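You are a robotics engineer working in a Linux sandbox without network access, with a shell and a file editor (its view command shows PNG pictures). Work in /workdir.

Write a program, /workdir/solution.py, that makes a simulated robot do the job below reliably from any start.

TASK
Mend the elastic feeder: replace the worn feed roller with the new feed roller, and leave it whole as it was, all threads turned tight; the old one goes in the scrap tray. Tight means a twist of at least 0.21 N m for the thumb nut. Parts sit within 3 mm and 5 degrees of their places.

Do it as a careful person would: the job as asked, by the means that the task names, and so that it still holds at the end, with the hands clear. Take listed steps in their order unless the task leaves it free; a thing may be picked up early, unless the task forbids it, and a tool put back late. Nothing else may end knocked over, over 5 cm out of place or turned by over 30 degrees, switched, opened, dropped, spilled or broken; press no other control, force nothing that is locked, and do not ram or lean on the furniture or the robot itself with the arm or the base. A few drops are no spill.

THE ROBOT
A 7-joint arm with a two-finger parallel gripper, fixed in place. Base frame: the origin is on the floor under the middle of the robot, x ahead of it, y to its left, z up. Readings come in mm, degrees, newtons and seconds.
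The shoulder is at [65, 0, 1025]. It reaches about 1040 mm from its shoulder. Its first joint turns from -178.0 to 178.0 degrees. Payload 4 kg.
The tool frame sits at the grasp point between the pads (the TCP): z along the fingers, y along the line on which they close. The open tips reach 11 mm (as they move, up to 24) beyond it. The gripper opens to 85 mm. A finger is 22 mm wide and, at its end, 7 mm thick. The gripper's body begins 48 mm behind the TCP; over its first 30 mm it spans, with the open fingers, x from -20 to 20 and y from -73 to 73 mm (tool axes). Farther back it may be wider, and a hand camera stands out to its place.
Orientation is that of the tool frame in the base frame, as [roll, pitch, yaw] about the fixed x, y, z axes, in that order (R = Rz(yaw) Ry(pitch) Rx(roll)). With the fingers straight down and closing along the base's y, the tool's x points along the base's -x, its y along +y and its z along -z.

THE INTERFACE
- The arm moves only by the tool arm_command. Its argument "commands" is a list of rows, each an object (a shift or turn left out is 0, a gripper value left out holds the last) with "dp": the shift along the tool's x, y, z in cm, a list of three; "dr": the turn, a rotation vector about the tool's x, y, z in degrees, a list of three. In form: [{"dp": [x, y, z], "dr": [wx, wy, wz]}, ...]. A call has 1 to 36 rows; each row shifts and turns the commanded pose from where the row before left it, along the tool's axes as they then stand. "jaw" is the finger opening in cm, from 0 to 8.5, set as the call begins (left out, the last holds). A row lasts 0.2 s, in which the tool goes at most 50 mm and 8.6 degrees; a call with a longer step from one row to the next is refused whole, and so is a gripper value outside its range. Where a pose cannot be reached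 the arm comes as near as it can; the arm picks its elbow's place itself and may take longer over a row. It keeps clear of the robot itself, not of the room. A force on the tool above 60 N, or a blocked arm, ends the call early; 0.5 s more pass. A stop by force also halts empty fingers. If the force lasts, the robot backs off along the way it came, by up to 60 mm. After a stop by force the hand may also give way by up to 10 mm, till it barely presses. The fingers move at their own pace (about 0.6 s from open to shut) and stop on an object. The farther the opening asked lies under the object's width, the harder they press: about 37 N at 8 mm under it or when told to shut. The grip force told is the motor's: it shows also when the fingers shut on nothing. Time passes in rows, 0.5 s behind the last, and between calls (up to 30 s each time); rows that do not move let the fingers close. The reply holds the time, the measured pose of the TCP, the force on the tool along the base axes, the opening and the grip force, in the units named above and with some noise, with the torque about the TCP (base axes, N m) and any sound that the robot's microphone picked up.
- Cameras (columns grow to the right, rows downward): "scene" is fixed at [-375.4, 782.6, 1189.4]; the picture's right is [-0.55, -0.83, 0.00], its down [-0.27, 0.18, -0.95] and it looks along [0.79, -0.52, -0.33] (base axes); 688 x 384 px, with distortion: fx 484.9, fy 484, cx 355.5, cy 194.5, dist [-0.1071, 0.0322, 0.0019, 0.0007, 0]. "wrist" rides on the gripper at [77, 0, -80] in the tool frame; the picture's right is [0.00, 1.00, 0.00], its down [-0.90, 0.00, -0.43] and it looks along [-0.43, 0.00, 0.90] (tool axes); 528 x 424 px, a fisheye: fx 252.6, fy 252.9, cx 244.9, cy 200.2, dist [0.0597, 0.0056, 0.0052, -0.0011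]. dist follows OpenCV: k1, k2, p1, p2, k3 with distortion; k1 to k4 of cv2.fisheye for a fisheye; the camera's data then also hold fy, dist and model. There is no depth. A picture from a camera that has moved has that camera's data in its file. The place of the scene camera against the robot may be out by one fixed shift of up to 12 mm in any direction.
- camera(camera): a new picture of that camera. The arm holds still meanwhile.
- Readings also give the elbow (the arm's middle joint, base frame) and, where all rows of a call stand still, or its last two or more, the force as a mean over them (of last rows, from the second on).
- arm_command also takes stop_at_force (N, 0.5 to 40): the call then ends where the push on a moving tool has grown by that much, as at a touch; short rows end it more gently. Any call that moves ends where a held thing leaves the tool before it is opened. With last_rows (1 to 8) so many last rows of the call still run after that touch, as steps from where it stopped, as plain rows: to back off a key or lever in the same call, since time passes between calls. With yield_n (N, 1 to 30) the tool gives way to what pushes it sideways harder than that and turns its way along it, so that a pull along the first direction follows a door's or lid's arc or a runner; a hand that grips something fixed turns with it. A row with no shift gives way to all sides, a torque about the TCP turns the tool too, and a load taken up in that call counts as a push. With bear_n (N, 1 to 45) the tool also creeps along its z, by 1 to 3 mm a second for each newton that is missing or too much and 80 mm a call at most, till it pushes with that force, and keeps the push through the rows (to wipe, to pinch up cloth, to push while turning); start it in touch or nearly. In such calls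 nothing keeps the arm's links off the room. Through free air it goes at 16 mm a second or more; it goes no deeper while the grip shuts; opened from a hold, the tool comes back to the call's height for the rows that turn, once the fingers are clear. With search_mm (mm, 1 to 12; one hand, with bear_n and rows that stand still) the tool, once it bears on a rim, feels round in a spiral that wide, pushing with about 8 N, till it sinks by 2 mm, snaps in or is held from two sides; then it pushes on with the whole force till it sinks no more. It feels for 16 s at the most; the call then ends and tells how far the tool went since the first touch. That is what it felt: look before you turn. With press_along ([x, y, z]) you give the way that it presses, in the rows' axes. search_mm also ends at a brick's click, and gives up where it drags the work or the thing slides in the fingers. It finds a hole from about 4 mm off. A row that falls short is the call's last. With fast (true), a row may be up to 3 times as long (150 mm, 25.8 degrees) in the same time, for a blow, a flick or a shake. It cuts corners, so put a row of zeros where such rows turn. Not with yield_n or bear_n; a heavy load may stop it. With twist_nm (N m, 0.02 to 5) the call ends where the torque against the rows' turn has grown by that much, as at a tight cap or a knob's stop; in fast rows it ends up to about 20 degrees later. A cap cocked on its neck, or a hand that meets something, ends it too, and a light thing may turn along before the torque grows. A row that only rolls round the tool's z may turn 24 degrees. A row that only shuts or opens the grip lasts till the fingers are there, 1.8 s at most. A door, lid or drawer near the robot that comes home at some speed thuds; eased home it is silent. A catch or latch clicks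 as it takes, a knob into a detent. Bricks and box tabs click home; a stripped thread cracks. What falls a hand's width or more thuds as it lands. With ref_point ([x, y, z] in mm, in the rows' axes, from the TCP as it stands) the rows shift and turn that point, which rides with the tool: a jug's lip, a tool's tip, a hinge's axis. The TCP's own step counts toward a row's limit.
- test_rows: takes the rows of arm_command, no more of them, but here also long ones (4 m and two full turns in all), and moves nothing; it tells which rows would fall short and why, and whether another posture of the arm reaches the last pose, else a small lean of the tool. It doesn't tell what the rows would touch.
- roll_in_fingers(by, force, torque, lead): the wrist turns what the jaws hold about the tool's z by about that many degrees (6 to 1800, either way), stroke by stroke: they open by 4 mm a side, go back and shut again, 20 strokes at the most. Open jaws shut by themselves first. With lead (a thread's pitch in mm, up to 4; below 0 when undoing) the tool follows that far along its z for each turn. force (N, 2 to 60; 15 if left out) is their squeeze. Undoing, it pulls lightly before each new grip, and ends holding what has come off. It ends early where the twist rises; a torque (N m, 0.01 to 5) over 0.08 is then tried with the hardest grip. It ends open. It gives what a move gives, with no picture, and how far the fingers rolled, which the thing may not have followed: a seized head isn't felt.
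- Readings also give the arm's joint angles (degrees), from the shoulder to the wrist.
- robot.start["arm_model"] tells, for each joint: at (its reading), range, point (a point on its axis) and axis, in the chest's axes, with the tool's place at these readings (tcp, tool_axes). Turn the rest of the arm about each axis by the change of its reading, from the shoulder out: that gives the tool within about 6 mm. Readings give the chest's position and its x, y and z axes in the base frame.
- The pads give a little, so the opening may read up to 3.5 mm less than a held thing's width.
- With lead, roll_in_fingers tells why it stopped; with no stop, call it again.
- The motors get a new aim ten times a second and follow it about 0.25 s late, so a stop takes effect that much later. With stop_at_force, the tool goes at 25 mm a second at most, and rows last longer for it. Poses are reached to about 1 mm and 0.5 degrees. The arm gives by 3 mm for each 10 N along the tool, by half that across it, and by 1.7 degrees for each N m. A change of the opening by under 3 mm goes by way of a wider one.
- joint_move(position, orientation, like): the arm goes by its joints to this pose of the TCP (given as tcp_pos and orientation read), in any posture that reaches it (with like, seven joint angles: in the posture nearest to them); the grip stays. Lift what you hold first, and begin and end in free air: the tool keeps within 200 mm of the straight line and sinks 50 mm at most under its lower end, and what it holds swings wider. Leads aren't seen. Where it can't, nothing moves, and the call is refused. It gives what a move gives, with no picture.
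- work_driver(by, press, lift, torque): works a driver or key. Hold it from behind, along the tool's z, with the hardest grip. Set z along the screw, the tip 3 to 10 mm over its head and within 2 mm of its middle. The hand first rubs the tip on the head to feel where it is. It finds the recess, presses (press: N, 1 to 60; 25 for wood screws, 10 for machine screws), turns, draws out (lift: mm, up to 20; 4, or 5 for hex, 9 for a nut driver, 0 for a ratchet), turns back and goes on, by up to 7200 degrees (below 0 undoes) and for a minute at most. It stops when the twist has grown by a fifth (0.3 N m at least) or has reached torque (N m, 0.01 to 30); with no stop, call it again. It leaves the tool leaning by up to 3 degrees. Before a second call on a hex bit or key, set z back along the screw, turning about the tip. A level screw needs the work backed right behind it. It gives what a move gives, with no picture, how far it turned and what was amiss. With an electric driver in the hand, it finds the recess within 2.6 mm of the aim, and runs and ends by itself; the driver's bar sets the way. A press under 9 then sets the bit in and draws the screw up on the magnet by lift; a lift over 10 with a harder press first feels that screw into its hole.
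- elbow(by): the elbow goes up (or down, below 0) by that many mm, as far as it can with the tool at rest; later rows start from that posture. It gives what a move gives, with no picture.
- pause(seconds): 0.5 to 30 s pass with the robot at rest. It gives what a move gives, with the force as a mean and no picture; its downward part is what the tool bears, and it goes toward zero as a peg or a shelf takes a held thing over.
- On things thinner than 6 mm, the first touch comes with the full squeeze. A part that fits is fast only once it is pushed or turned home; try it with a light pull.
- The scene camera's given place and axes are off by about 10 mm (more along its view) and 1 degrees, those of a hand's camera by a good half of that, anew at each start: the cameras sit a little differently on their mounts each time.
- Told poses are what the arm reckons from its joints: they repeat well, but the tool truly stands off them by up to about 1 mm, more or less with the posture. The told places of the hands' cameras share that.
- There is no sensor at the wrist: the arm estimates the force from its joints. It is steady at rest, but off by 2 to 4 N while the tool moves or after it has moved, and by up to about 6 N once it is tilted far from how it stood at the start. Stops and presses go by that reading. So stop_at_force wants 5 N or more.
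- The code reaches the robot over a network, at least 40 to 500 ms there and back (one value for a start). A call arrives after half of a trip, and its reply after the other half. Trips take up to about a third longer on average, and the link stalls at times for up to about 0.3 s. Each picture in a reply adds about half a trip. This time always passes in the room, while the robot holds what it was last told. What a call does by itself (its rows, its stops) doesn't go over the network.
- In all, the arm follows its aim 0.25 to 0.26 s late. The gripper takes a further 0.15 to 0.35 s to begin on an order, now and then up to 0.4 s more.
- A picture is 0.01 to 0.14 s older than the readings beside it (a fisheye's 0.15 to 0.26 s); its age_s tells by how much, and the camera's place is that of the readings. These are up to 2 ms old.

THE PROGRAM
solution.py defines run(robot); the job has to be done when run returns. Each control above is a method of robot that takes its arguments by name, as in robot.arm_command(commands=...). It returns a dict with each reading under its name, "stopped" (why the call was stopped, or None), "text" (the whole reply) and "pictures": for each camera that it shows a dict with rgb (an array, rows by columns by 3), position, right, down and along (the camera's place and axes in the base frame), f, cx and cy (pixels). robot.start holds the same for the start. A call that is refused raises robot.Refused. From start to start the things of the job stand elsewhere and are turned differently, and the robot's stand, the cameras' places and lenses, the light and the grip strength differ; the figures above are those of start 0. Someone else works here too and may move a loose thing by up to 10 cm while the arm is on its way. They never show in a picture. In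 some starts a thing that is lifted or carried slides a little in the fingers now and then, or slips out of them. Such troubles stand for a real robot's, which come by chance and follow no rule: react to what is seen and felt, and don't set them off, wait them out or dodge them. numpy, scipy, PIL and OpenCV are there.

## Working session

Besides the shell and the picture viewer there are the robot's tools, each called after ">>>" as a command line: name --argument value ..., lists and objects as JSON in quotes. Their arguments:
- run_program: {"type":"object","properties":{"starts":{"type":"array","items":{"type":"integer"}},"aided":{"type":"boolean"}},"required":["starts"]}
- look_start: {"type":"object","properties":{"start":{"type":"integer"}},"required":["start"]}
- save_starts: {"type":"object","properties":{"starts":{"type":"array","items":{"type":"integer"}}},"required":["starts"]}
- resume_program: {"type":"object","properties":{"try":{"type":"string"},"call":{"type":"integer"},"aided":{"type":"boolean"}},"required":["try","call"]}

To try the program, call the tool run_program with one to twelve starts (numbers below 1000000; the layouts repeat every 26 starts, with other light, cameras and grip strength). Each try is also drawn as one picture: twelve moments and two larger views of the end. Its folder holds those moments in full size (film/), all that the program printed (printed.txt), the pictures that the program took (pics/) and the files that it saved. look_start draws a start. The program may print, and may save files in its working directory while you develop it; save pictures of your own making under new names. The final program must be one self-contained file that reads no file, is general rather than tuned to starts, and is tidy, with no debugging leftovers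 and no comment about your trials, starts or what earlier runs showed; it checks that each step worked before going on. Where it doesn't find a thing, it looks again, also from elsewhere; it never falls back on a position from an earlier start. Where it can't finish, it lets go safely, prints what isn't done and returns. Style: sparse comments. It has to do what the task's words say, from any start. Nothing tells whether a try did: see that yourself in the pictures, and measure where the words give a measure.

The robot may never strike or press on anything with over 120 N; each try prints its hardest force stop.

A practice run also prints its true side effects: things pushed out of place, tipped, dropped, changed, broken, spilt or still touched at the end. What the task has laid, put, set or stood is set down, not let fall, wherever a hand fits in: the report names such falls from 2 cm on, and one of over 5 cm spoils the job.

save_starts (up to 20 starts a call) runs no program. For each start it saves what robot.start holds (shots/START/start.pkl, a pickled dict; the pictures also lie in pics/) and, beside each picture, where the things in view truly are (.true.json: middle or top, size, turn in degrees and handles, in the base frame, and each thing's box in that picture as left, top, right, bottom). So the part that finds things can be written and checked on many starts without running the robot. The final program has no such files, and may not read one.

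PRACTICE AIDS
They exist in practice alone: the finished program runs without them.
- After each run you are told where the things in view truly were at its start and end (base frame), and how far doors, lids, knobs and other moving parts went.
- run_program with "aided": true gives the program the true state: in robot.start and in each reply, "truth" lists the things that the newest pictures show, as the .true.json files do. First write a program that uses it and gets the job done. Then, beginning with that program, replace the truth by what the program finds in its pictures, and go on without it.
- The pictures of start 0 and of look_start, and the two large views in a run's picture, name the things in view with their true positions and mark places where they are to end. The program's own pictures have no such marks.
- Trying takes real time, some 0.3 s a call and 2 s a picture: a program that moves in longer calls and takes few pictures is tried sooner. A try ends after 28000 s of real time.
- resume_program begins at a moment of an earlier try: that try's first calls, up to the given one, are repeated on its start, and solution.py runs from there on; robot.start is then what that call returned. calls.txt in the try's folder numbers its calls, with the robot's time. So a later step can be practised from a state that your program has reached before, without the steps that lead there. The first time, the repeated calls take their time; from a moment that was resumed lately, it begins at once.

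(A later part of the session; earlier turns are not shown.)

```bash
cd /workdir; ls; ls src dev; wc -l src/*.py solution.py; cat src/a_geometry.py
```

```text
dev
pics
runs
shots
solution.py
src
start0
dev:
build.py
cols.py
core.py
dims.py
dims2.py
dims3.py
dv.py
lib0.py
lib1.py
lib2.py
lm.py
m.png
m1.png
m2.png
map0.py
mont.py
reach.py
sc0.png
sc1.png
sc2.png
summ.py
t_hold.py
t_loc.py
t_surv.py
v0.py
wr0.png
wr1.png
wr2.png

src:
a_geometry.py
b_vision.py
  158 src/a_geometry.py
  203 src/b_vision.py
  235 solution.py
  596 total
"""Replaces the worn feed roller of the elastic feeder. Lengths in mm, angles in degrees."""
import cv2
import numpy as np
from scipy import ndimage
from scipy.spatial.transform import Rotation

UP = np.array([0.0, 0.0, 1.0])
inv = np.linalg.inv
norm = np.linalg.norm


class Failed(Exception):
    pass


# ---------------------------------------------------------------- poses (4 x 4)

def pose(shift=(0, 0, 0), turn=(0, 0, 0)):
    m = np.eye(4)
    m[:3, :3] = Rotation.from_rotvec(turn, degrees=True).as_matrix()
    m[:3, 3] = shift
    return m


def upright(place, yaw):
    return pose(place, (0, 0, yaw))


def apply(m, points):
    return points @ m[:3, :3].T + m[:3, 3]


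def turn_of(m):
    return Rotation.from_matrix(m[:3, :3]).as_rotvec(degrees=True)


def yaw_of(m):
    return np.degrees(np.arctan2(m[1, 0], m[0, 0]))


def tilt_of(m):
    return np.degrees(np.arccos(min(1.0, abs(m[2, 2]))))


def wrap(angle, period=360):
    return (angle + period / 2) % period - period / 2


def heading(angle):
    return np.array([np.cos(np.radians(angle)), np.sin(np.radians(angle)), 0.0])


def gap(a, b):
    return np.hypot(a[0] - b[0], a[1] - b[1])


def finger_reach(opening):
    return np.interp(opening, [0, 30, 40, 52.5, 65, 85], [24.3, 23.9, 22.8, 20.8, 18.1, 11.3])


# ---------------------------------------------------------------- shapes
# An edge is an array of (point, tangent); a solid is (centre, half sizes, is it round).

def ring(radius, z, u=0.0, count=None):
    a = np.linspace(0, 2 * np.pi, count or max(20, int(radius * 2.4)), endpoint=False)
    c, s, o = np.cos(a), np.sin(a), 0 * a
    return np.stack([np.c_[u + radius * c, radius * s, o + z], np.c_[-s, c, o]], 1)


def rim(a, b, z, corner, v=0.0):
    sides = []
    for s in (-1, 1):
        sides += [[(x, v + s * b, z), (-s, 0, 0)] for x in np.linspace(corner - a, a - corner, int(a / 2))]
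        sides += [[(s * a, v + y, z), (0, s, 0)] for y in np.linspace(corner - b, b - corner, int(b / 1.5))]
    return np.array(sides, float)


def teeth(z):
    return np.concatenate([ring(21.7, z, count=48)[::2], ring(19.3, z, count=48)[1::2]])


def rod(radius, low, high, u=0.0):
    return np.array([u, 0, (low + high) / 2]), np.array([radius, radius, (high - low) / 2]), True


def block(low, high):
    return np.add(low, high) / 2, np.abs(np.subtract(high, low)) / 2, False


def hand_solids(opening):
    y, tip = opening / 2, finger_reach(opening)
    solids = [block((-22, -45, -100), (22, 45, -53))]
    for s in (-1, 1):
        solids += [block((-12.5, s * (y - 0.7), tip - 42), (12.5, s * (y + 10), tip + 1.5)),
                   block((-15, s * (y + 4), tip - 50), (15, s * (y + 24), tip - 26)),
                   block((-19, s * max(y - 8, 14), -60), (19, s * 80, tip - 43))]
    return solids


def hidden(points, eye, solids):
    """Which points lie behind one of the solids, seen from the eye."""
    ray = eye - points
    ray[np.abs(ray) < 1e-6] = 1e-6
    out = np.zeros(len(points), bool)
    for centre, half, is_round in solids:
        p = points - centre
        t0, t1 = (-half - p) / ray, (half - p) / ray
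        enter, leave = np.minimum(t0, t1).max(1), np.maximum(t0, t1).min(1)
        if is_round:
            a, b = (ray[:, :2] ** 2).sum(1), (p[:, :2] * ray[:, :2]).sum(1)
            root = np.sqrt(np.maximum(b * b - a * ((p[:, :2] ** 2).sum(1) - half[0] ** 2), 0))
            enter, leave = np.maximum(enter, (-b - root) / a), np.minimum(leave, (-b + root) / a)
        out |= np.minimum(leave, 1) > np.maximum(enter, 0) + 1e-6
    return out


class Kind:
    """A flat-topped thing, with its origin in the middle of its underside.

    top: the edges of its top face, the outline first; foot: the outline of its underside;
    bite: how far above its underside the finger tips hold it; pitch: the turn that leaves it alike.
    """

    def __init__(self, size, colour, top, foot=None, bite=1.5, pitch=None):
        self.length, self.width, self.height = size
        self.round = self.length == self.width
        self.colour, self.top, self.foot, self.bite, self.pitch = colour, top, foot, bite, pitch
        half = np.array([self.length / 2 + 1, self.width / 2 + 1, self.height / 2 - 0.6])
        self.solids = [(UP * self.height / 2, half, self.round)]


def plate(colour, post_hole):
    holes = np.concatenate([ring(post_hole if abs(u) > 50 else 4.6, 8, u) for u in (-78, -20.5, 20.5, 78)])
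    return Kind((190, 52, 8), colour, [rim(95, 26, 8, 7), holes], rim(95, 26, 0, 7), 1.0, 180)


def roller(colour):
    return Kind((40, 40, 30), colour, [ring(19.75, 30), ring(10.7, 30.6), ring(4.3, 30)], bite=17.0)


WHEEL = Kind((44, 44, 18), 'red', [ring(21.7, 18), ring(4.4, 18)], ring(21.3, 2.3, count=52), 2.0)
NUT = Kind((30, 30, 15), 'brass', [ring(15, 14.9), ring(4.35, 14.8)], ring(14.6, 0, count=36), 2.0)
GEAR = Kind((40, 40, 12), 'pale', [teeth(12), ring(4.15, 12)], pitch=15)
TOP_PLATE, BEARING_PLATE = plate('green', 4.6), plate('pale', 7.2)
NEW_ROLLER, WORN_ROLLER, PINCH_ROLLER = roller('black'), roller('brown'), roller('red')
BASE = Kind((200, 112, 16), 'green', [rim(99.9, 55.8, 15.7, 4), rim(85.3, 9.15, 16.2, 2, -43)],
            rim(99.9, 55.8, 0.8, 4), pitch=360)
TRAY = Kind((120, 100, 32), 'yellow', [rim(60, 50, 32, 9)], rim(60, 50, 0, 9), pitch=180)
SHAFTS = [rod(5, 16, 101, -20.5), rod(5, 16, 79, 20.5)] + [
    rod(r, 16, z, u) for u in (-78, 78) for r, z in ((12, 50), (8, 73), (5, 96))]


class Part:
    def __init__(self, name, kind, u, z):
        self.name, self.kind = name, kind
        self.seat = pose((u, 0, z))
        self.seated = True
        self.place = None
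```

```bash
cd /workdir; cat src/b_vision.py; cat dev/build.py
```

```text
# ---------------------------------------------------------------- vision

class View:
    """A picture, with the camera's pose and the hand that stands in it."""

    def __init__(self, picture, camera, tool=None, opening=85.0):
        self.picture, self.camera, self.tool, self.opening = picture, camera, tool, opening
        self.rgb = cv2.GaussianBlur(picture['rgb'].astype(np.float32), (0, 0), 0.7)

    def project(self, points, camera=None):
        pic, k = self.picture, self.picture['dist']
        q = apply(inv(self.camera if camera is None else camera), points)
        if pic.get('model') == 'fisheye':
            r = np.hypot(q[..., 0], q[..., 1]) + 1e-9
            t = np.arctan2(r, q[..., 2])
            scale = t * np.polyval([k[3], k[2], k[1], k[0], 1], t * t) / r
            x, y, inside = q[..., 0] * scale, q[..., 1] * scale, t < 1.12
        else:
            depth = np.maximum(q[..., 2], 1e-3)
            a, b = q[..., 0] / depth, q[..., 1] / depth
            r2 = np.minimum(a * a + b * b, 2)
            scale = np.polyval([k[4], k[1], k[0], 1], r2)
            x = a * scale + 2 * k[2] * a * b + k[3] * (r2 + 2 * a * a)
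            y = b * scale + 2 * k[3] * a * b + k[2] * (r2 + 2 * b * b)
            inside = r2 < 1.2
        uv = np.stack([pic['f'] * x + pic['cx'], pic.get('fy', pic['f']) * y + pic['cy']], -1)
        uv[~inside] = -1000
        return uv

    def sees(self, points, bodies=()):
        """Which points are in the picture and not behind the hand or the (pose, solids) given."""
        flat = points.reshape(-1, 3)
        uv = self.project(flat)
        seen = ((uv > 3) & (uv < np.array(self.rgb.shape[1::-1]) - 4)).all(1)
        if self.tool is not None:
            bodies = [*bodies, (self.tool, hand_solids(self.opening))]
        for m, solids in bodies:
            back = inv(m)
            seen[seen] = ~hidden(apply(back, flat[seen]), apply(back, self.camera[:3, 3]), solids)
        return seen.reshape(points.shape[:-1])

    def edges_of(self, kind, place, bodies=()):
        """The kind's edges that show at this place, in its own frame, with the number of each one's group."""
        edges = [*kind.top, *([] if kind.foot is None else [kind.foot])]
        use = [np.ones(len(e), bool) for e in edges]
        if kind.foot is not None:
            ray = apply(inv(place), self.camera[:3, 3]) - kind.foot[:, 0]
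            facing = (np.cross(kind.foot[:, 1], UP) * ray).sum(1)
            wall = kind.height * self.picture['f'] * facing / (ray * ray).sum(1)
            use[0], use[-1] = (wall < 0.5) | (wall > 3.5), wall >= 0.5
        group = np.concatenate([np.full(len(e), i) for i, e in enumerate(edges)])
        edges = np.concatenate(edges)
        use = np.concatenate(use) & self.sees(apply(place, edges[:, 0]), bodies)
        return edges[use], group[use]

    def sample(self, uv):
        return cv2.remap(self.rgb, uv.astype(np.float32), None, cv2.INTER_LINEAR)

    def edge_shifts(self, uv, normal, reach):
        """For each point the step along its normal to the best edge near by, and its strength."""
        steps = np.arange(-reach - 1, reach + 1.1, 0.5)
        line = uv[:, None] + steps[:, None] * normal[:, None]
        along = normal[:, None, ::-1] * (1, -1)
        profile = sum(self.sample(line + t * along) for t in (-0.8, 0, 0.8)) / 3
        slope = norm(profile[:, 2:] - profile[:, :-2], axis=2)
        left, mid, right = slope[:, :-2], slope[:, 1:-1], slope[:, 2:]
        strength = mid / (profile[:, 2:-2].mean(2) + 30)
        strength = strength / np.hypot(strength, 0.15) * ((mid >= left) & (mid > right))
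        best = np.argmax(strength * np.exp(-0.5 * (steps[2:-2] / reach) ** 2), 1)
        at = np.arange(len(uv)), best
        peak = 0.25 * (left[at] - right[at]) / np.minimum(left[at] - 2 * mid[at] + right[at], -1e-6)
        return steps[2:-2][best] + np.clip(peak, -0.25, 0.25), strength[at]


def colour_mask(rgb, colour):
    rgb = rgb + 6.0
    red, blue = np.log(rgb[..., 0] / rgb[..., 1]), np.log(rgb[..., 2] / rgb[..., 1])
    light = rgb.max(-1)
    return {'mat': lambda: (red < -0.2) & (blue > 0.05) & (blue < 0.45) & (light > 40),
            'green': lambda: (red < -0.06) & (blue < 0.05) & (blue > -0.4),
            'red': lambda: red > 0.6,
            'brass': lambda: (blue < -0.45) & (red > 0) & (red < 0.6),
            'yellow': lambda: (blue < -0.6) & (red > 0) & (red < 0.4),
            'pale': lambda: (red > -0.15) & (red < 0.3) & (blue > -0.4) & (blue < 0.2) & (light > 45),
            'brown': lambda: (red > -0.1) & (red < 0.45) & (blue > -0.5) & (blue < 0.15) & (light < 160),
            'black': lambda: (np.abs(red) < 0.3) & (np.abs(blue) < 0.3) & (light < 85)}[colour]()


def fit_edges(shots, model, spread, reaches, start=None):
    """Fits model edges to pictures.

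    shots: (view, edges in the body's frame); model(x): a (camera, body) pair of poses for each
    shot; spread: how far each parameter may be from zero. Gives x and how well each edge was found.
    """
    spread = np.asarray(spread, float)
    x = np.zeros(len(spread)) if start is None else start

    def pixels(x, step=0.0):
        return [view.project(apply(body, edges[:, 0] + step * edges[:, 1]), camera)
                for (view, edges), (camera, body) in zip(shots, model(x))]

    for reach in reaches:
        found = []
        for (view, _), uv, ahead in zip(shots, pixels(x), pixels(x, 0.2)):
            normal = (ahead - uv)[:, ::-1] * (1, -1)
            normal /= norm(normal, axis=1, keepdims=True) + 1e-9
            found.append((normal, *view.edge_shifts(uv, normal, reach)))
        normal, shift, strength = map(np.concatenate, zip(*found))
        uv = np.concatenate(pixels(x))
        slopes = np.stack([((np.concatenate(pixels(x + d)) - uv) * normal).sum(1) / 0.01
                           for d in 0.01 * np.eye(len(x))], 1).clip(-50, 50)
        step = np.zeros(len(x))
        for scale in np.geomspace(reach, max(0.6, reach / 4), 5):
            weight = 0.5 * strength ** 2 / (1 + ((shift - slopes @ step) / scale) ** 2) ** 2
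            step = np.linalg.solve(slopes.T @ (weight[:, None] * slopes) + np.diag(spread ** -2),
                                   slopes.T @ (weight * shift) - x / spread ** 2)
        x = x + step
    return x, strength * np.exp(-0.5 * (shift - slopes @ step) ** 2)


def ground_grid(centre, span, step):
    g = np.arange(-span, span + step / 2, step)
    return np.dstack([*np.meshgrid(centre[0] + g, centre[1] + g, indexing='ij'), np.zeros((len(g), len(g)))])


def correlate(image, kernel):
    return cv2.filter2D(image.astype(np.float32), -1, kernel.astype(np.float32), borderType=cv2.BORDER_CONSTANT)


def on_face(kind, x, y):
    if kind.round:
        r = np.hypot(x, y)
        return (r < kind.width / 2 - 2) & (r > (12 if kind.height > 25 else 6))
    inside = (np.abs(x) < kind.length / 2 - 2) & (np.abs(y) < kind.width / 2 - 2)
    return inside & (y > -33) if kind is BASE else inside


def matches(view, kind, centre, span, yaws=None, bodies=(), count=3):
    """Upright poses, at the height of centre, where the kind's top face matches the picture."""
    step = float(np.clip(norm(view.camera[:3, 3] - centre) / 230, 0.6, 1.6)) * (1 if kind.round else 1.3)
    half = int(np.hypot(kind.length, 0 if kind.round else kind.width) / 2 / step) + 5
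    grid = ground_grid(centre, span + half * step, step) + UP * (centre[2] + kind.height)
    flat = view.sample(view.project(grid))
    seen = cv2.resize(view.sees(grid[::3, ::3], bodies).astype(np.uint8), grid.shape[:2])
    seen = cv2.erode(seen, np.ones((3, 3)))
    dx, dy = (g / (flat.mean(2, keepdims=True) + 30) for g in np.gradient(flat, axis=(0, 1)))
    gain = seen / ((dx * dx + dy * dy).sum(2) + 0.06 ** 2)
    grain = gain * (dx * dx - dy * dy).sum(2), gain * (2 * dx * dy).sum(2)
    colour = colour_mask(flat, kind.colour) * seen + 0.5 * (1 - seen)
    local = ground_grid((0, 0), half * step, step)
    if yaws is None:
        yaws = np.arange(0, kind.pitch, 2.5) if kind.pitch else [0.0]
    best, best_yaw = np.zeros(seen.shape), np.zeros(seen.shape)
    for yaw in yaws:
        turn = upright((0, 0, 0), yaw)[:3, :3]
        kernels = np.zeros((2, *local.shape[:2]))
        for edges in kind.top:
            point, tangent = edges[:, 0] @ turn.T, edges[:, 1] @ turn.T
            twice = 2 * np.arctan2(tangent[:, 1], tangent[:, 0])
            cell = tuple(np.round(point[:, :2] / step).astype(int).T + half)
            for kernel, part in zip(kernels, (np.cos(twice), np.sin(twice))):
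                np.add.at(kernel, cell, -part / len(edges) / len(kind.top))
        face = on_face(kind, *np.moveaxis((local @ turn)[..., :2], 2, 0))
        score = sum(correlate(g, cv2.GaussianBlur(k, (0, 0), 0.6)) for g, k in zip(grain, kernels))
        score *= correlate(colour, face / face.sum())
        best_yaw[score > best] = yaw
        best = np.maximum(best, score)
    best[norm(grid[..., :2] - centre[:2], axis=2) > span] = 0
    found = []
    while len(found) < count and best.max() > 0.1:
        cell = np.unravel_index(best.argmax(), best.shape)
        found.append(upright(grid[cell] - UP * kind.height, best_yaw[cell]))
        best[norm(grid - grid[cell], axis=2) < 6] = 0
    return found


def colour_share(view, kind, place, bodies=()):
    face = ground_grid((0, 0), kind.length / 2, kind.width / 16).reshape(-1, 3) + UP * kind.height
    face = apply(place, face[on_face(kind, face[:, 0], face[:, 1])])
    face = face[view.sees(face, bodies)]
    return colour_mask(view.sample(view.project(face)[None]), kind.colour).mean() if len(face) > 9 else 0.0


def refine(view, kind, expected, spread, first=None, bodies=()):
    """The pose near the expected one that fits best, starting at first, and how well it fits (0 to 1)."""
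    top = pose(UP * kind.height)

    def placed(x):
        return expected @ top @ pose(x[:3], x[3:]) @ inv(top)

    place = expected if first is None else first
    offset = inv(expected @ top) @ place @ top
    x = np.r_[offset[:3, 3], turn_of(offset)]
    for reaches in ((3, 2), (2, 1.5, 1.5)):
        edges, group = view.edges_of(kind, place, bodies)
        if len(edges) < 16:
            return place, 0.0
        x, found = fit_edges([(view, edges)], lambda x: [(view.camera, placed(x))], spread, reaches, x)
        place = placed(x)
    shares = [found[group == i].sum() / max((group == i).sum(), 0.4 * len(e)) for i, e in enumerate(kind.top)]
    return place, np.prod(shares) ** (1 / len(shares)) * colour_share(view, kind, place, bodies)
import glob,sys
code=''.join(open(f).read() for f in sorted(glob.glob('/workdir/src/[a-y]_*.py')))
open('/workdir/dev/core.py','w').write(code)
if len(sys.argv)>1:
    extra=''.join(open(f).read() for f in sys.argv[2:])
    open('/workdir/solution.py','w').write(code+extra)
```

```bash
cd /workdir; cat solution.py
```

```text
import numpy as np, cv2, json, os, sys, pickle, time
from scipy.spatial.transform import Rotation as Rot
T0=time.time()
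Z=np.array([0,0,1.]); ZR={'dp':[0,0,0],'dr':[0,0,0]}
S=np.array([60.,0,0])
def pose(r):
    return np.array(r['tcp_pos'],float), Rot.from_euler('xyz', r['orientation'], degrees=True).as_matrix()
def heading(a): return np.array([np.cos(np.radians(a)),np.sin(np.radians(a)),0])
def azim(p): return np.degrees(np.arctan2(p[1]-S[1],p[0]-S[0]))
def wrap(a): return (a+180)%360-180
def down(yaw,lean=(0,0,0)):
    c,s=np.cos(np.radians(yaw)),np.sin(np.radians(yaw))
    return Rot.from_rotvec(lean,degrees=True).as_matrix()@np.array([[c,s,0],[s,-c,0],[0,0,-1.]])
def split(R,near):
    z=R[:,2]; ax=np.cross(-Z,z); n=np.linalg.norm(ax)
    lean=ax/max(n,1e-9)*np.degrees(np.arctan2(n,-z[2]))
    x=Rot.from_rotvec(-lean,degrees=True).apply(R[:,0])
    return near+wrap(np.degrees(np.arctan2(x[1],x[0]))-near),lean
def outward(p,deg): return np.cross(-Z,heading(azim(p)))*deg
def ext(w): return np.interp(w,[0,30,40,52.5,65,85],[24.3,23.9,22.8,20.8,18.1,11.3])
DBG=open('dbg.txt','w') if os.path.exists('.link') else sys.stdout
def dbg(*a): print(*a,file=DBG,flush=True)
def show(tag,r):
    dbg('[%.0f]'%(time.time()-T0),tag,r['time'],r['tcp_pos'],r['orientation'],'F',r['wrist_force'],r['ft_torque'],'w',r['gripper_width'],r['grip_force'],'J',[round(j) for j in r['joint angles']],(r['stopped'] or '')[:110],
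      {k:v for k,v in r.items() if k not in ('stopped','text','time','tcp_pos','orientation','wrist_force','ft_torque','gripper_width','grip_force','joint angles','elbow','chest position','chest axes','truth','pictures','arm_model') and 'joints allow' not in k and 'stopped' not in k} or '')
class Arm:
    def __init__(s,robot):
        s.robot=robot; s.r=robot.start; s.log=[]; s.truth=s.r.get('truth')
        s.yaw=azim(s.r['tcp_pos'])+s.r['joint angles'][6]; s.sync()
    def sync(s):
        s.p,R=pose(s.r); s.yaw,s.lean=split(R,s.yaw)
    def go(s,p=None,yaw=None,lean=None,step=40,tag='go',wait=0,turn=8,**kw):
        p=s.p if p is None else np.array(p,float); yaw=s.yaw if yaw is None else yaw; lean=s.lean if lean is None else np.array(lean,float)
        n=int(max(1,np.ceil(np.linalg.norm(p-s.p)/step),np.ceil(np.hypot(yaw-s.yaw,np.linalg.norm(lean-s.lean))/turn)))
        Rs=[down(s.yaw+(yaw-s.yaw)*i/n,s.lean+(lean-s.lean)*i/n) for i in range(n+1)]
        rows=[ZR]*wait+[{'dp':(Rs[i].T@(p-s.p)/n/10).tolist(),'dr':Rot.from_matrix(Rs[i].T@Rs[i+1]).as_rotvec(degrees=True).tolist()} for i in range(n)]
        p0=s.p; y0=s.yaw; s.p,s.yaw,s.lean=p,yaw,lean
        while rows:
            s.r=s.robot.arm_command(commands=rows[:36],**kw); rows=rows[36:]
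            if 'out of reach' in s.r['text']: s.sync(); break
            if s.r['stopped']:
                m,Rm=pose(s.r); d=(p-p0)/max(1e-6,np.linalg.norm(p-p0)); s.p=p0+d*((m-p0)@d)
                if y0!=yaw: s.sync()
                break
        show(tag+' '+str(np.round(p,1)),s.r)
        return s.r
    def jmove(s,p,yaw,lean):
        az=azim(p)
        s.r=s.robot.joint_move(position=list(p),orientation=Rot.from_matrix(down(yaw,lean)).as_euler('xyz',degrees=True).tolist(),like=[az,25,0,80,0,70,yaw-az])
        s.p,s.yaw,s.lean=np.array(p,float),yaw,np.array(lean,float); show('jmove',s.r)
    def jaw(s,w):
        s.r=s.robot.arm_command(commands=[ZR],jaw=w/10); show('jaw',s.r); return s.r
    def pic(s,tag='',c='wrist'):
        s.c=s.robot.camera(camera=c); s.truth=s.c.get('truth')
        s.log.append(dict(tag=tag,pic=s.c['pictures'][c],truth=s.truth,r={k:v for k,v in s.r.items() if k!='pictures'}))
        pickle.dump(s.log,open('log.pkl','wb'))
        return s.c['pictures'][c]
    def tr(s,name):
        l=[(t['centre'],t['yaw'],t['tilt']) for t in s.truth if t['name']==name]; dbg('   TRUTH',name,l); return l
def thing(r,name):
    return [t for t in r['truth'] if t['name']==name]
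def frame(truth):
    off={'elastic feeder base':[0],'pinch roller':[20.5],'bearing plate':[0],'top plate':[0],'hand wheel':[-20.5],'worn feed roller':[-20.5],'gear':[-20.5,20.5],'thumb nut':[-78,78]}
    b=[t for t in truth if t['name']=='elastic feeder base'][0]
    c=np.array(b['centre'][:2]); y=np.radians(b['yaw']); u=np.array([np.cos(y),np.sin(y)])
    A=[];B=[]
    for t in truth:
        if t['name'] in off:
            q=np.array(t['centre'][:2]); o=min(off[t['name']],key=lambda o:np.linalg.norm(c+u*o-q))
            if np.linalg.norm(c+u*o-q)<3: A.append([1,o]);B.append(q)
    x=np.linalg.lstsq(np.array(A,float),np.array(B),rcond=None)[0]
    yaw=np.degrees(np.arctan2(x[1][1],x[1][0]))
    yaw=b['yaw']+np.clip((yaw-b['yaw']+180)%360-180,-.5,.5)
    return np.array([*x[0],704.]),yaw
import numpy as np, cv2, pickle
from scipy.spatial.transform import Rotation as Rot
def project(pic,P):
    C=np.array([pic['right'],pic['down'],pic['along']])
    q=(P-pic['position'])@C.T
    k=pic['dist']
    if pic['model']=='fisheye':
        r=np.hypot(q[...,0],q[...,1])+1e-9; t=np.arctan2(r,q[...,2]); t2=t*t
        d=t*(1+t2*(k[0]+t2*(k[1]+t2*(k[2]+t2*k[3]))))/r
        x,y=q[...,0]*d,q[...,1]*d; ok=t<1.2
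    else:
        z=np.maximum(q[...,2],1e-3); a,b=q[...,0]/z,q[...,1]/z; r2=a*a+b*b
        d=1+r2*(k[0]+r2*(k[1]+r2*k[4]))
        x=a*d+2*k[2]*a*b+k[3]*(r2+2*a*a); y=b*d+k[2]*(r2+2*b*b)+2*k[3]*a*b; ok=(r2<1.2)&(q[...,2]>0)
    uv=np.stack([pic['f']*x+pic['cx'],pic['fy']*y+pic['cy']],-1)
    uv[~ok]=-1000
    return uv
def chroma(rgb,s=1.0):
    im=cv2.GaussianBlur(rgb.astype(np.float32),(0,0),s)+6
    L=np.log(im); return np.dstack([L[...,0]-L[...,1],L[...,2]-L[...,1]])
from scipy import ndimage
TZ=704.
def matmask(pic):
    ch=chroma(pic['rgb'],1.5)
    m=((ch[...,0]<-0.2)&(ch[...,1]>0.05)&(ch[...,1]<0.4)&(pic['rgb'].max(2)>35)).astype(np.uint8)
    return cv2.morphologyEx(m,cv2.MORPH_OPEN,np.ones((3,3)))
def rectpts(x0,x1,y0,y1,st=8):
    X,Y=np.meshgrid(np.linspace(x0,x1,int((x1-x0)/st)+2),np.linspace(y0,y1,int((y1-y0)/st)+2)); return np.c_[X.ravel(),Y.ravel()]
class Map:
    def __init__(s,c,pics):
        s.o=c[:2]-500; g=np.arange(250)*4.
        s.X,s.Y=np.meshgrid(s.o[0]+g,s.o[1]+g,indexing='ij')
        s.free={}
        for h in (0,40,80,150,240):
            f=0
            for p in pics:
                uv=project(p,np.dstack([s.X,s.Y,s.X*0+TZ+h])).astype(np.float32); f=f+cv2.remap(matmask(p),uv,None,0)
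            s.free[h]=f>0
    def rect(s,c,yaw,a,b):
        u=heading(yaw); dx,dy=s.X-c[0],s.Y-c[1]
        return (abs(dx*u[0]+dy*u[1])<a)&(abs(-dx*u[1]+dy*u[0])<b)
    def hits(s,occ,yaw,x0,x1,b):
        g=np.arange(-35,36)*4.; dx,dy=np.meshgrid(g,g,indexing='ij'); u=heading(yaw)
        x=dx*u[0]+dy*u[1]; k=((x>x0)&(x<x1)&(abs(-dx*u[1]+dy*u[0])<b)).astype(np.float32)
        return cv2.filter2D(occ.astype(np.float32),-1,k,borderType=cv2.BORDER_REPLICATE)>0.5
    def spot(s,c,fyaw,hl,w,yaws):
        best=None; r=np.hypot(s.X-60,s.Y); az=np.degrees(np.arctan2(s.Y,s.X-60))
        feeder=s.rect(c,fyaw,104,36)
        for yaw in yaws:
            bad=s.hits(~s.free[0],yaw,-hl-10,hl+10,w/2+10)|s.hits(~s.free[0],yaw,-16,16,w/2+24)|s.hits(~s.free[40]|feeder,yaw,-28,28,80)|s.hits(~s.free[80]|feeder,yaw,0,112,32)
            roll=wrap(yaw-az)
            cost=np.hypot(s.X-c[0],s.Y-c[1])+bad*1e4+((r>690)|(r<310))*1e4+abs(wrap(yaw-yaws[0]))*0.5+(abs(roll)>130)*1e4
            i=np.unravel_index(cost.argmin(),cost.shape)
            if best is None or cost[i]<best[0]: best=(cost[i],np.array([s.X[i],s.Y[i],TZ]),az[i]+roll[i])
        s.free[0]&=~s.rect(best[1],best[2],hl+4,w/2+4)&~s.rect(best[1],best[2],12,w/2+14)
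        dbg('spot',best); return best[1:]
PARTS={'wheel':('hand wheel',-20.5,81,18,44,3),'nutA':('thumb nut',-78,81,15,30,2),'nutB':('thumb nut',78,81,15,30,2),'top':('top plate',0,73,8,52,1),
 'gearA':('gear',-20.5,58,12,40,1.5),'gearB':('gear',20.5,58,12,40,1.5),'bearing':('bearing plate',0,50,8,52,1),'worn':('worn feed roller',-20.5,16,30,40,19),'new':('feed roller',-20.5,16,30,40,19)}
def run(robot):
    a=Arm(robot)
    b=thing(robot.start,'elastic feeder base')[0]
    c=np.array([*b['centre'][:2],704.]); az=azim(c); rf=np.linalg.norm((c-S)[:2])
    side=1 if azim(a.p)>az else -1
    seen={}
    def pic(tag):
        a.pic(tag)
        for t in a.truth:
            if t['name'] in('feed roller','scrap tray','elastic feeder base'):
                if t['name'] in seen and np.linalg.norm(np.array(seen[t['name']]['centre'])-t['centre'])>0.5: dbg('   MOVED',t['name'],t['centre'],t['yaw'])
                seen[t['name']]=t
    def near(name,p):
        l=[t for t in a.truth if t['name']==name]
        if not l: dbg('   NOT SEEN',name); return None
        t=min(l,key=lambda t:np.linalg.norm(np.array(t['centre'])-p)); dbg('   TRUTH',name,t['centre'],t['yaw'],t['tilt']); return t
    for k,d in enumerate((side*28,-side*28,0)):
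        p=S+heading(az+d)*min(rf-20,560)+Z*1030
        ln=outward(p,12)
        if k==0: a.jmove(p,az+d,ln)
        else: a.go(p,az+d,ln)
        pic('survey')
    y0=az+wrap(2*(b['yaw']-az))/2
    for k,(d,h) in enumerate(((-90,150),(0,190),(90,150),(0,150))):
        a.go(c+Z*h,y0+d,(0,0,0)); pic('calib')
    c,yaw=frame(a.truth); y0=y0+wrap(2*(yaw-y0))/2; u=heading(yaw)
    m=Map(c,[l['pic'] for l in a.log]); spots={}
    for n in ('top','bearing','nutA','nutB','gearA','gearB','wheel'):
        spots[n]=m.spot(c,yaw,95 if PARTS[n][4]==52 else PARTS[n][4]/2,PARTS[n][4],y0+np.arange(0,360,15))
    def roll(deg,dz=0,wait=0,step=24,**kw):
        n=int(np.ceil(abs(deg)/step))
        a.r=robot.arm_command(commands=[ZR]*wait+[{'dp':[0,0,dz/n/10],'dr':[0,0,deg/n]}]*n,**kw)
        a.p=a.p-Z*dz; a.yaw-=deg
        if a.r['stopped'] or 'out of reach' in a.r['text']: a.sync()
        show('roll %.0f'%deg,a.r)
    def carry(p,yaw,z):
        if a.p[2]<z-1: a.go([*a.p[:2],z],tag='up')
        a.go([*p[:2],z],yaw,tag='carry')
    def look_frame():
        nonlocal c,u,y0
        try:
            c2,yaw2=frame(a.truth)
            if np.linalg.norm(c2-c)>1.2 or abs(wrap(yaw2-yaw))>1.2: c=c2; u=heading(yaw2); y0=y0+wrap(2*(yaw2-y0))/2; dbg('   frame',c,yaw2)
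        except Exception as e: dbg('noframe')
    def park(n):
        name,off,z0,h,w,g=PARTS[n]; zg=g+ext(w); p,py=spots[n]
        a.go([*a.p[:2],TZ+109+zg],step=12,tag='lift'); pic(n+':lifted'); near(name,a.p)
        carry(p,py,a.p[2]); a.go(p+Z*(zg+8)); pic(n+':lowered'); near(name,a.p)
        a.go(p+Z*(zg-4),step=2,stop_at_force=5,tag='setdown'); a.go(a.p+Z*0.5,wait=4,jaw=(w+14)/10); a.go(p+Z*(zg+45)); pic(n+':parked'); near(name,p)
    def take(n):
        name,off,z0,h,w,g=PARTS[n]; zg=g+ext(w)
        carry(c+u*off,y0,TZ+135); a.jaw(w+14); pic(n+':above'); look_frame()
        a.go(c+u*off+Z*(z0+zg),stop_at_force=10,tag='descend'); a.jaw(0); pic(n+':gripped'); near(name,a.p)
    def fetch(n,p,py):
        name,off,z0,h,w,g=PARTS[n]; zg=g+ext(w)
        carry(p,py,TZ+135); a.go(p+Z*(zg+45),jaw=(w+14)/10); pic(n+':fetch'); t=near(name,p)
        if np.linalg.norm(np.array(t['centre'][:2])-p[:2])>1.5:
            p=np.array([*t['centre'][:2],TZ])
            if w==52: py=py+wrap(2*(t['yaw']-py))/2
            a.go(p+Z*(zg+45),py); pic(n+':fetch')
        a.go(p+Z*zg,stop_at_force=10,tag='descend'); a.jaw(0); pic(n+':regripped'); near(name,a.p)
    def fit(n,yaw=None,err=(0,0,0)):
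        name,off,z0,h,w,g=PARTS[n]; zg=g+ext(w)
        carry(c+u*off,y0,TZ+109+zg); pic(n+':hover'); look_frame(); near(name,a.p)
        if yaw is not None: a.go(yaw=yaw,turn=24)
        seat=TZ+z0+zg+(8 if 'nut' in n else 0)
        a.go([*(c+u*off+err)[:2],a.p[2]-2])
        for k in range(3):
            a.go([*a.p[:2],seat-3],step=3,stop_at_force=5,tag='insert'); pic(n+':insert'); near(name,a.p)
            if a.r['tcp_pos'][2]<seat+2: break
            a.r=robot.arm_command(commands=[ZR]*2,bear_n=6,search_mm=4); show('search',a.r); dbg(a.r['text'].replace('\n','; ')); a.sync(); pic(n+':searched'); near(name,a.p)
        if 'nut' not in n:
            a.go(a.p+Z*0.5,wait=4,jaw=(w+14)/10); a.go([*a.p[:2],TZ+135]); pic(n+':fitted'); near(name,a.p)
    take('wheel'); park('wheel')
    for n in ('nutA','nutB'):
        N=c+u*PARTS[n][1]; carry(N,y0,TZ+135); a.jaw(42); pic(n+':above'); look_frame()
        a.go(yaw=azim(N)-170,turn=24); a.go(N+Z*(83+ext(30)),stop_at_force=10)
        if n=='nutA':
            a.jaw(0)
            for k in range(8): roll(-1.5 if k<6 else -5)
            pic(n+':loosened'); near('thumb nut',N)
        for k in range(7):
            roll(-345,-1.25*345/360,wait=3,jaw=2.6 if k else 0)
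            if k==6: break
            roll(345,wait=3,jaw=3.8)
        a.go(a.p+Z*4,stop_at_force=8,tag='pull'); pic(n+':off'); near('thumb nut',N)
        a.go(a.p+Z*15,stop_at_force=8); a.go(yaw=y0,turn=24); park(n)
    for n in ('top','gearA','gearB','bearing'): take(n); park(n)
    take('worn')
    t=seen['scrap tray']; spots['worn']=(np.array([*t['centre'][:2],708.]),azim(t['centre'])); park('worn')
    p=np.array([*seen['feed roller']['centre'][:2],TZ]); fetch('new',p,azim(p)); fit('new')
    for n in ('bearing','gearB','gearA','top'): fetch(n,*spots[n]); fit(n)
    for n in ('nutB','nutA'):
        N=c+u*PARTS[n][1]
        fetch(n,*spots[n]); fit(n,azim(N)+170)
        for k in range(6):
            roll(345,1.25*345/360,wait=3 if k else 0,jaw=2.6,twist_nm=0.25); pic(n+':screw'); near('thumb nut',N)
            if a.r['stopped']: break
            roll(-345,wait=3,jaw=3.8)
        a.r=robot.roll_in_fingers(by=720,force=15,torque=0.3,lead=1.25); show('tighten',a.r); dbg(a.r['text'].replace('\n','; ')); a.sync(); pic(n+':tight'); near('thumb nut',N)
        a.yaw,_=split(pose(a.r)[1],azim(N)+a.r['joint angles'][6]); a.go(a.p+Z*25)
    fetch('wheel',*spots['wheel']); fit('wheel')
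    a.go(c+Z*190,jaw=8.5); pic('end')
```

```bash
cd /workdir/dev; cat dims.py; echo ------; cat cols.py; echo ------; cat t_surv.py; echo -----; cat lm.py; echo ----; cat t_hold.py
```

```text
import sys,pickle; sys.path.insert(0,'/workdir/dev')
from core import *; from lm import sheet,label
np.set_printoptions(precision=2,suppress=True,linewidth=200)
def tool_of(r):
    m=np.eye(4); m[:3,:3]=Rotation.from_euler('xyz',r['orientation'],degrees=True).as_matrix(); m[:3,3]=r['tcp_pos']; return m
def cam_of(p):
    m=np.eye(4); m[:3,:3]=Rotation.from_matrix(np.array([p['right'],p['down'],p['along']]).T).as_matrix(); m[:3,3]=p['position']; return m
def mkparts():
    return dict(wheel=Part('wheel',WHEEL,-20.5,81),nutA=Part('nutA',NUT,-78,81),nutB=Part('nutB',NUT,78,81),top=Part('top',TOP_PLATE,0,73),gearA=Part('gearA',GEAR,-20.5,58),gearB=Part('gearB',GEAR,20.5,58),bearing=Part('bearing',BEARING_PLATE,0,50),worn=Part('worn',WORN_ROLLER,-20.5,16))
def feeder_edges(v,F,parts):
    items=[(BASE,np.eye(4)),(PINCH_ROLLER,pose((20.5,0,16)))]+[(p.kind,p.seat) for p in parts.values()]
    out=[]
    for i,(k,seat) in enumerate(items):
        if k is GEAR: continue
        e,g=v.edges_of(k,F@seat,[(F,SHAFTS)]+[(F@s,o.solids) for j,(o,s) in enumerate(items) if j!=i])
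        e[:,0]+=seat[:3,3]; out.append(e)
    return np.concatenate(out)
def draw(v,P,sc=2,col=(255,0,255),im=None):
    if im is None: im=cv2.resize((255*(v.picture['rgb']/255.)**0.75).astype(np.uint8),None,fx=sc,fy=sc,interpolation=cv2.INTER_CUBIC)
    for q in v.project(P): cv2.circle(im,tuple(np.round(((q+.5)*sc-.5)*16).astype(int)),16,col,-1,cv2.LINE_AA,4)
    return im
def truth_frame(truth):
    off={'elastic feeder base':[0],'pinch roller':[20.5],'bearing plate':[0],'top plate':[0],'hand wheel':[-20.5],'worn feed roller':[-20.5],'gear':[-20.5,20.5],'thumb nut':[-78,78]}
    b=[t for t in truth if t['name']=='elastic feeder base'][0]
    c=np.array(b['centre'][:2]); u=heading(b['yaw'])[:2]; A=[];B=[]
    for t in truth:
        if t['name'] in off:
            q=np.array(t['centre'][:2]); o=min(off[t['name']],key=lambda o:norm(c+u*o-q))
            if norm(c+u*o-q)<3: A.append([1,o]);B.append(q)
    x=np.linalg.lstsq(np.array(A,float),np.array(B),rcond=None)[0]
    return upright([*x[0],704.],b['yaw']+np.clip(wrap(np.degrees(np.arctan2(x[1][1],x[1][0]))-b['yaw']),-.5,.5))
def load(run):
    L=pickle.load(open(f'/workdir/runs/{run}/log.pkl','rb')); L=[e for e in L if e['pic']['model']=='fisheye']
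    ms=[inv(tool_of(e['r']))@cam_of(e['pic']) for e in L]
    M=np.eye(4); M[:3,3]=np.mean([m[:3,3] for m in ms],0); M[:3,:3]=Rotation.from_matrix([m[:3,:3] for m in ms]).mean().as_matrix()
    for e in L: e['view']=View(e['pic'],cam_of(e['pic']),cam_of(e['pic'])@inv(M),e['r']['gripper_width'])
    return L,M
def calib(L,M,tags=('calib',),show=False,zs=0.01):
    V=[e['view'] for e in L if e['tag'] in tags]; F=truth_frame(L[6]['truth']); F0=F.copy()
    for reaches in ((14,12,10,8),(8,6,4,3),(3,2,2,2)):
        for v in V: v.camera=v.tool@M
        vis=[feeder_edges(v,F,mkparts()) for v in V]
        x,q=fit_edges(list(zip(V,vis)),lambda x:[(v.tool@M@pose(x[:3],x[3:6]),F@pose(x[6:9],(x[10],x[11],x[9]))) for v in V],[5,5,5,1,1,1,10,10,zs,3,.1,.1],reaches)
        M=M@pose(x[:3],x[3:6]); F=F@pose(x[6:9],(x[10],x[11],x[9]))
    for e in L: e['view'].camera=e['view'].tool@M
    if show: sheet([draw(v,apply(F,m[:,0]),1.5) for v,m in zip(V,vis)][-4:],2)
    return M,F,F0,q.mean()
if __name__=='__main__':
    import glob
    for run in sorted(glob.glob('runs/01[01]_*')):
        run=run[5:]; L,M0=load(run); M,F,F0,q=calib(L,M0,show=True); d=inv(M0)@M
        print(run,'q %.2f'%q,'mount',M[:3,3],turn_of(d),'feeder err',F[:3,3]-F0[:3,3],'%.2f'%wrap(yaw_of(F)-yaw_of(F0)),'%.2f'%tilt_of(F))
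------
from dims import *
NAME={'wheel':('hand wheel',WHEEL),'nutA':('thumb nut',NUT),'nutB':('thumb nut',NUT),'top':('top plate',TOP_PLATE),'gearA':('gear',GEAR),'gearB':('gear',GEAR),'bearing':('bearing plate',BEARING_PLATE),'worn':('worn feed roller',WORN_ROLLER),'new':('feed roller',NEW_ROLLER)}
def tpose(e,n):
    name,k=NAME[n]; l=[t for t in e['truth'] if t['name']==name]
    if not l: return None
    t=min(l,key=lambda t:norm(np.array(t['centre'])-e['view'].tool[:3,3])); return upright(np.array(t['centre'])-UP*k.height/2,t['yaw']),t['tilt']
RUNS=['011_start7','011_start8','011_start22','011_start23','011_start17']
def cload(run):
    L,M0=load(run); M,F,F0,q=calib(L,M0,('calib','survey')); return L,M,F
if __name__=='__main__':
  out={}
  for run in RUNS:
    L,M,F=cload(run)
    for e in L:
        if e['tag'].split(':')[-1] not in('fetch','parked','hover','lifted'): continue
        n=e['tag'].split(':')[0]; k=NAME[n][1]; T=tpose(e,n)
        if T is None: continue
        r=np.random.rand(400,2)*2-1; P=np.c_[r*[k.length/2-2,k.width/2-2],np.full(400,k.height)]
        if k.round: P=P[(norm(P[:,:2],axis=1)<k.width/2-2.5)&(norm(P[:,:2],axis=1)>(12 if k.height==30 else 6))]
        c=e['view'].sample(e['view'].project(apply(T[0],P))[None])[0]; f=colour_mask(c,k.colour).mean(); c=c+6
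        out.setdefault(n.rstrip('AB'),[]).append([*np.median(np.log(c[:,[0,2]]/c[:,[1]]),0),np.median(c.max(1)),f])
  for n,v in out.items(): print('%-8s'%n,np.min(v,0),np.median(v,0),np.max(v,0))
------
from cols import *
import glob,time
ims=[]
for run in sorted(glob.glob('/workdir/runs/010_*')):
    run=run.split('/')[-1]; L,M0=load(run); F0=truth_frame(L[6]['truth']); o=run[9:]+':'
    for e in L[:3]:
        v=e['view']; t0=time.time()
        g=ground_grid(v.camera[:3,3],500,8)+UP*745; m=colour_mask(v.sample(v.project(g)),'green')&v.sees(g)
        sc=ndimage.uniform_filter(m*1.,13); c=g[np.unravel_index(sc.argmax(),sc.shape)]; c[2]=704
        C=matches(v,BASE,c,50,yaws=np.arange(0,360,4),count=1)
        o+=' | g%.2f %3.0f'%(sc.max(),gap(c,F0[:3,3]))
        if C: o+=' m %3.0f %4.0f'%(gap(C[0][:3,3],F0[:3,3]),wrap(yaw_of(C[0])-yaw_of(F0)))
    print(o)
    L,M,F=cload(run)
    T={t['name']:t for e in L for t in e['truth']}
    for k,tp in((NEW_ROLLER,T['feed roller']['centre']),(TRAY,T['scrap']['top'])):
        o='      '
        for e in L[:3]:
            v=e['view']; t0=time.time(); C=matches(v,k,F[:3,3],520,count=5,yaws=None if k.round else np.arange(0,180,5))
            R=sorted([refine(v,k,c,[5,5,.3,.3,.3,5 if k.pitch else .01]) for c in C],key=lambda a:-a[1])
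            o+=' | '+' '.join('%.2f@%.0f'%(q,gap(p[:3,3],tp)) for p,q in R[:3])+' t%.1f'%(time.time()-t0)
        print(o)
        if k is TRAY:
            p=R[0][0]; u=v.project(p[:3,3][None])[0].astype(int)*4; im=draw(v,apply(p,v.edges_of(k,p)[0][:,0]),4); ims.append(im[max(0,u[1]-200):u[1]+200,max(0,u[0]-200):u[0]+200])
sheet(ims,4)
-----
import sys,pickle,cv2,numpy as np
def sheet(ims,cols,scale=1,out='/workdir/dev/m.png'):
    ims=[cv2.resize(i,None,fx=scale,fy=scale,interpolation=cv2.INTER_AREA if scale<1 else cv2.INTER_CUBIC) for i in ims]
    h=max(i.shape[0] for i in ims); w=max(i.shape[1] for i in ims)
    rows=-(-len(ims)//cols); M=np.zeros((rows*h,cols*w,3),np.uint8)
    for k,i in enumerate(ims): M[k//cols*h:k//cols*h+i.shape[0],k%cols*w:k%cols*w+i.shape[1]]=i
    cv2.imwrite(out,M[...,::-1])
def label(im,t):
    im=im.copy(); cv2.putText(im,t,(4,16),0,0.55,(0,0,0),3); cv2.putText(im,t,(4,16),0,0.55,(255,255,255),1); return im
if __name__=='__main__':
    L=pickle.load(open(sys.argv[1]+'/log.pkl','rb')); tags=sys.argv[4:]
    ims=[]
    for t in tags:
        l=[L[int(t)]] if t.isdigit() else [x for x in L if x['tag']==t][:1]
        ims+=[label(x['pic']['rgb'],x['tag']) for x in l]
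    sheet(ims,int(sys.argv[2]),float(sys.argv[3]))
----
from cols import *
ims=[]
for run in RUNS:
    L,M,F=cload(run); print(run); line=''
    for e in L:
        t=e['tag'].split(':')[-1]
        if t not in('lifted','lowered','regripped','hover'): continue
        n=e['tag'].split(':')[0]; k=NAME[n][1]; T=tpose(e,n); v=e['view']
        if T is None or v.opening<5: continue
        T,tl=T; zg={'wheel':3,'nut':2,'top':1,'gear':1.5,'bearing':1}.get(n.rstrip('AB'),19)+finger_reach(k.width)
        yw=yaw_of(v.tool)
        X=v.tool@pose((0,0,zg),(180,0,0))
        C=matches(v,k,X[:3,3],9,count=2,yaws=yw+np.arange(-7.5,7.5,2.5) if k is GEAR else [yw])
        if not C: print('none',e['tag']); continue
        sp=[2,.4,3,2,3,8 if k is GEAR else 1 if k.pitch else .01]
        p,q=max([refine(v,k,X,sp,c) for c in C],key=lambda a:a[1])
        c=apply(p,UP*k.height/2); d=v.tool[:3,:3].T@(c-T[:3,3]-UP*k.height/2); h=inv(X)@p
        print('  %-17s'%e['tag'],'err %5.1f %5.1f %5.1f'%tuple(d),'| slide %5.1f %5.1f %5.1f'%tuple(h[:3,3]),'| rot %5.1f %5.1f'%tuple(turn_of(h)[:2]),'true tilt',tl,'q %.2f'%q, 'yaw %.1f'%wrap(yaw_of(p)-yaw_of(T),k.pitch) if k.pitch else '')
        if not k.round and run==RUNS[0]: ims.append(label(draw(v,apply(p,v.edges_of(k,p)[0][:,0]),2)[:800,300:700],e['tag']))
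sheet(ims[:8],4)
```

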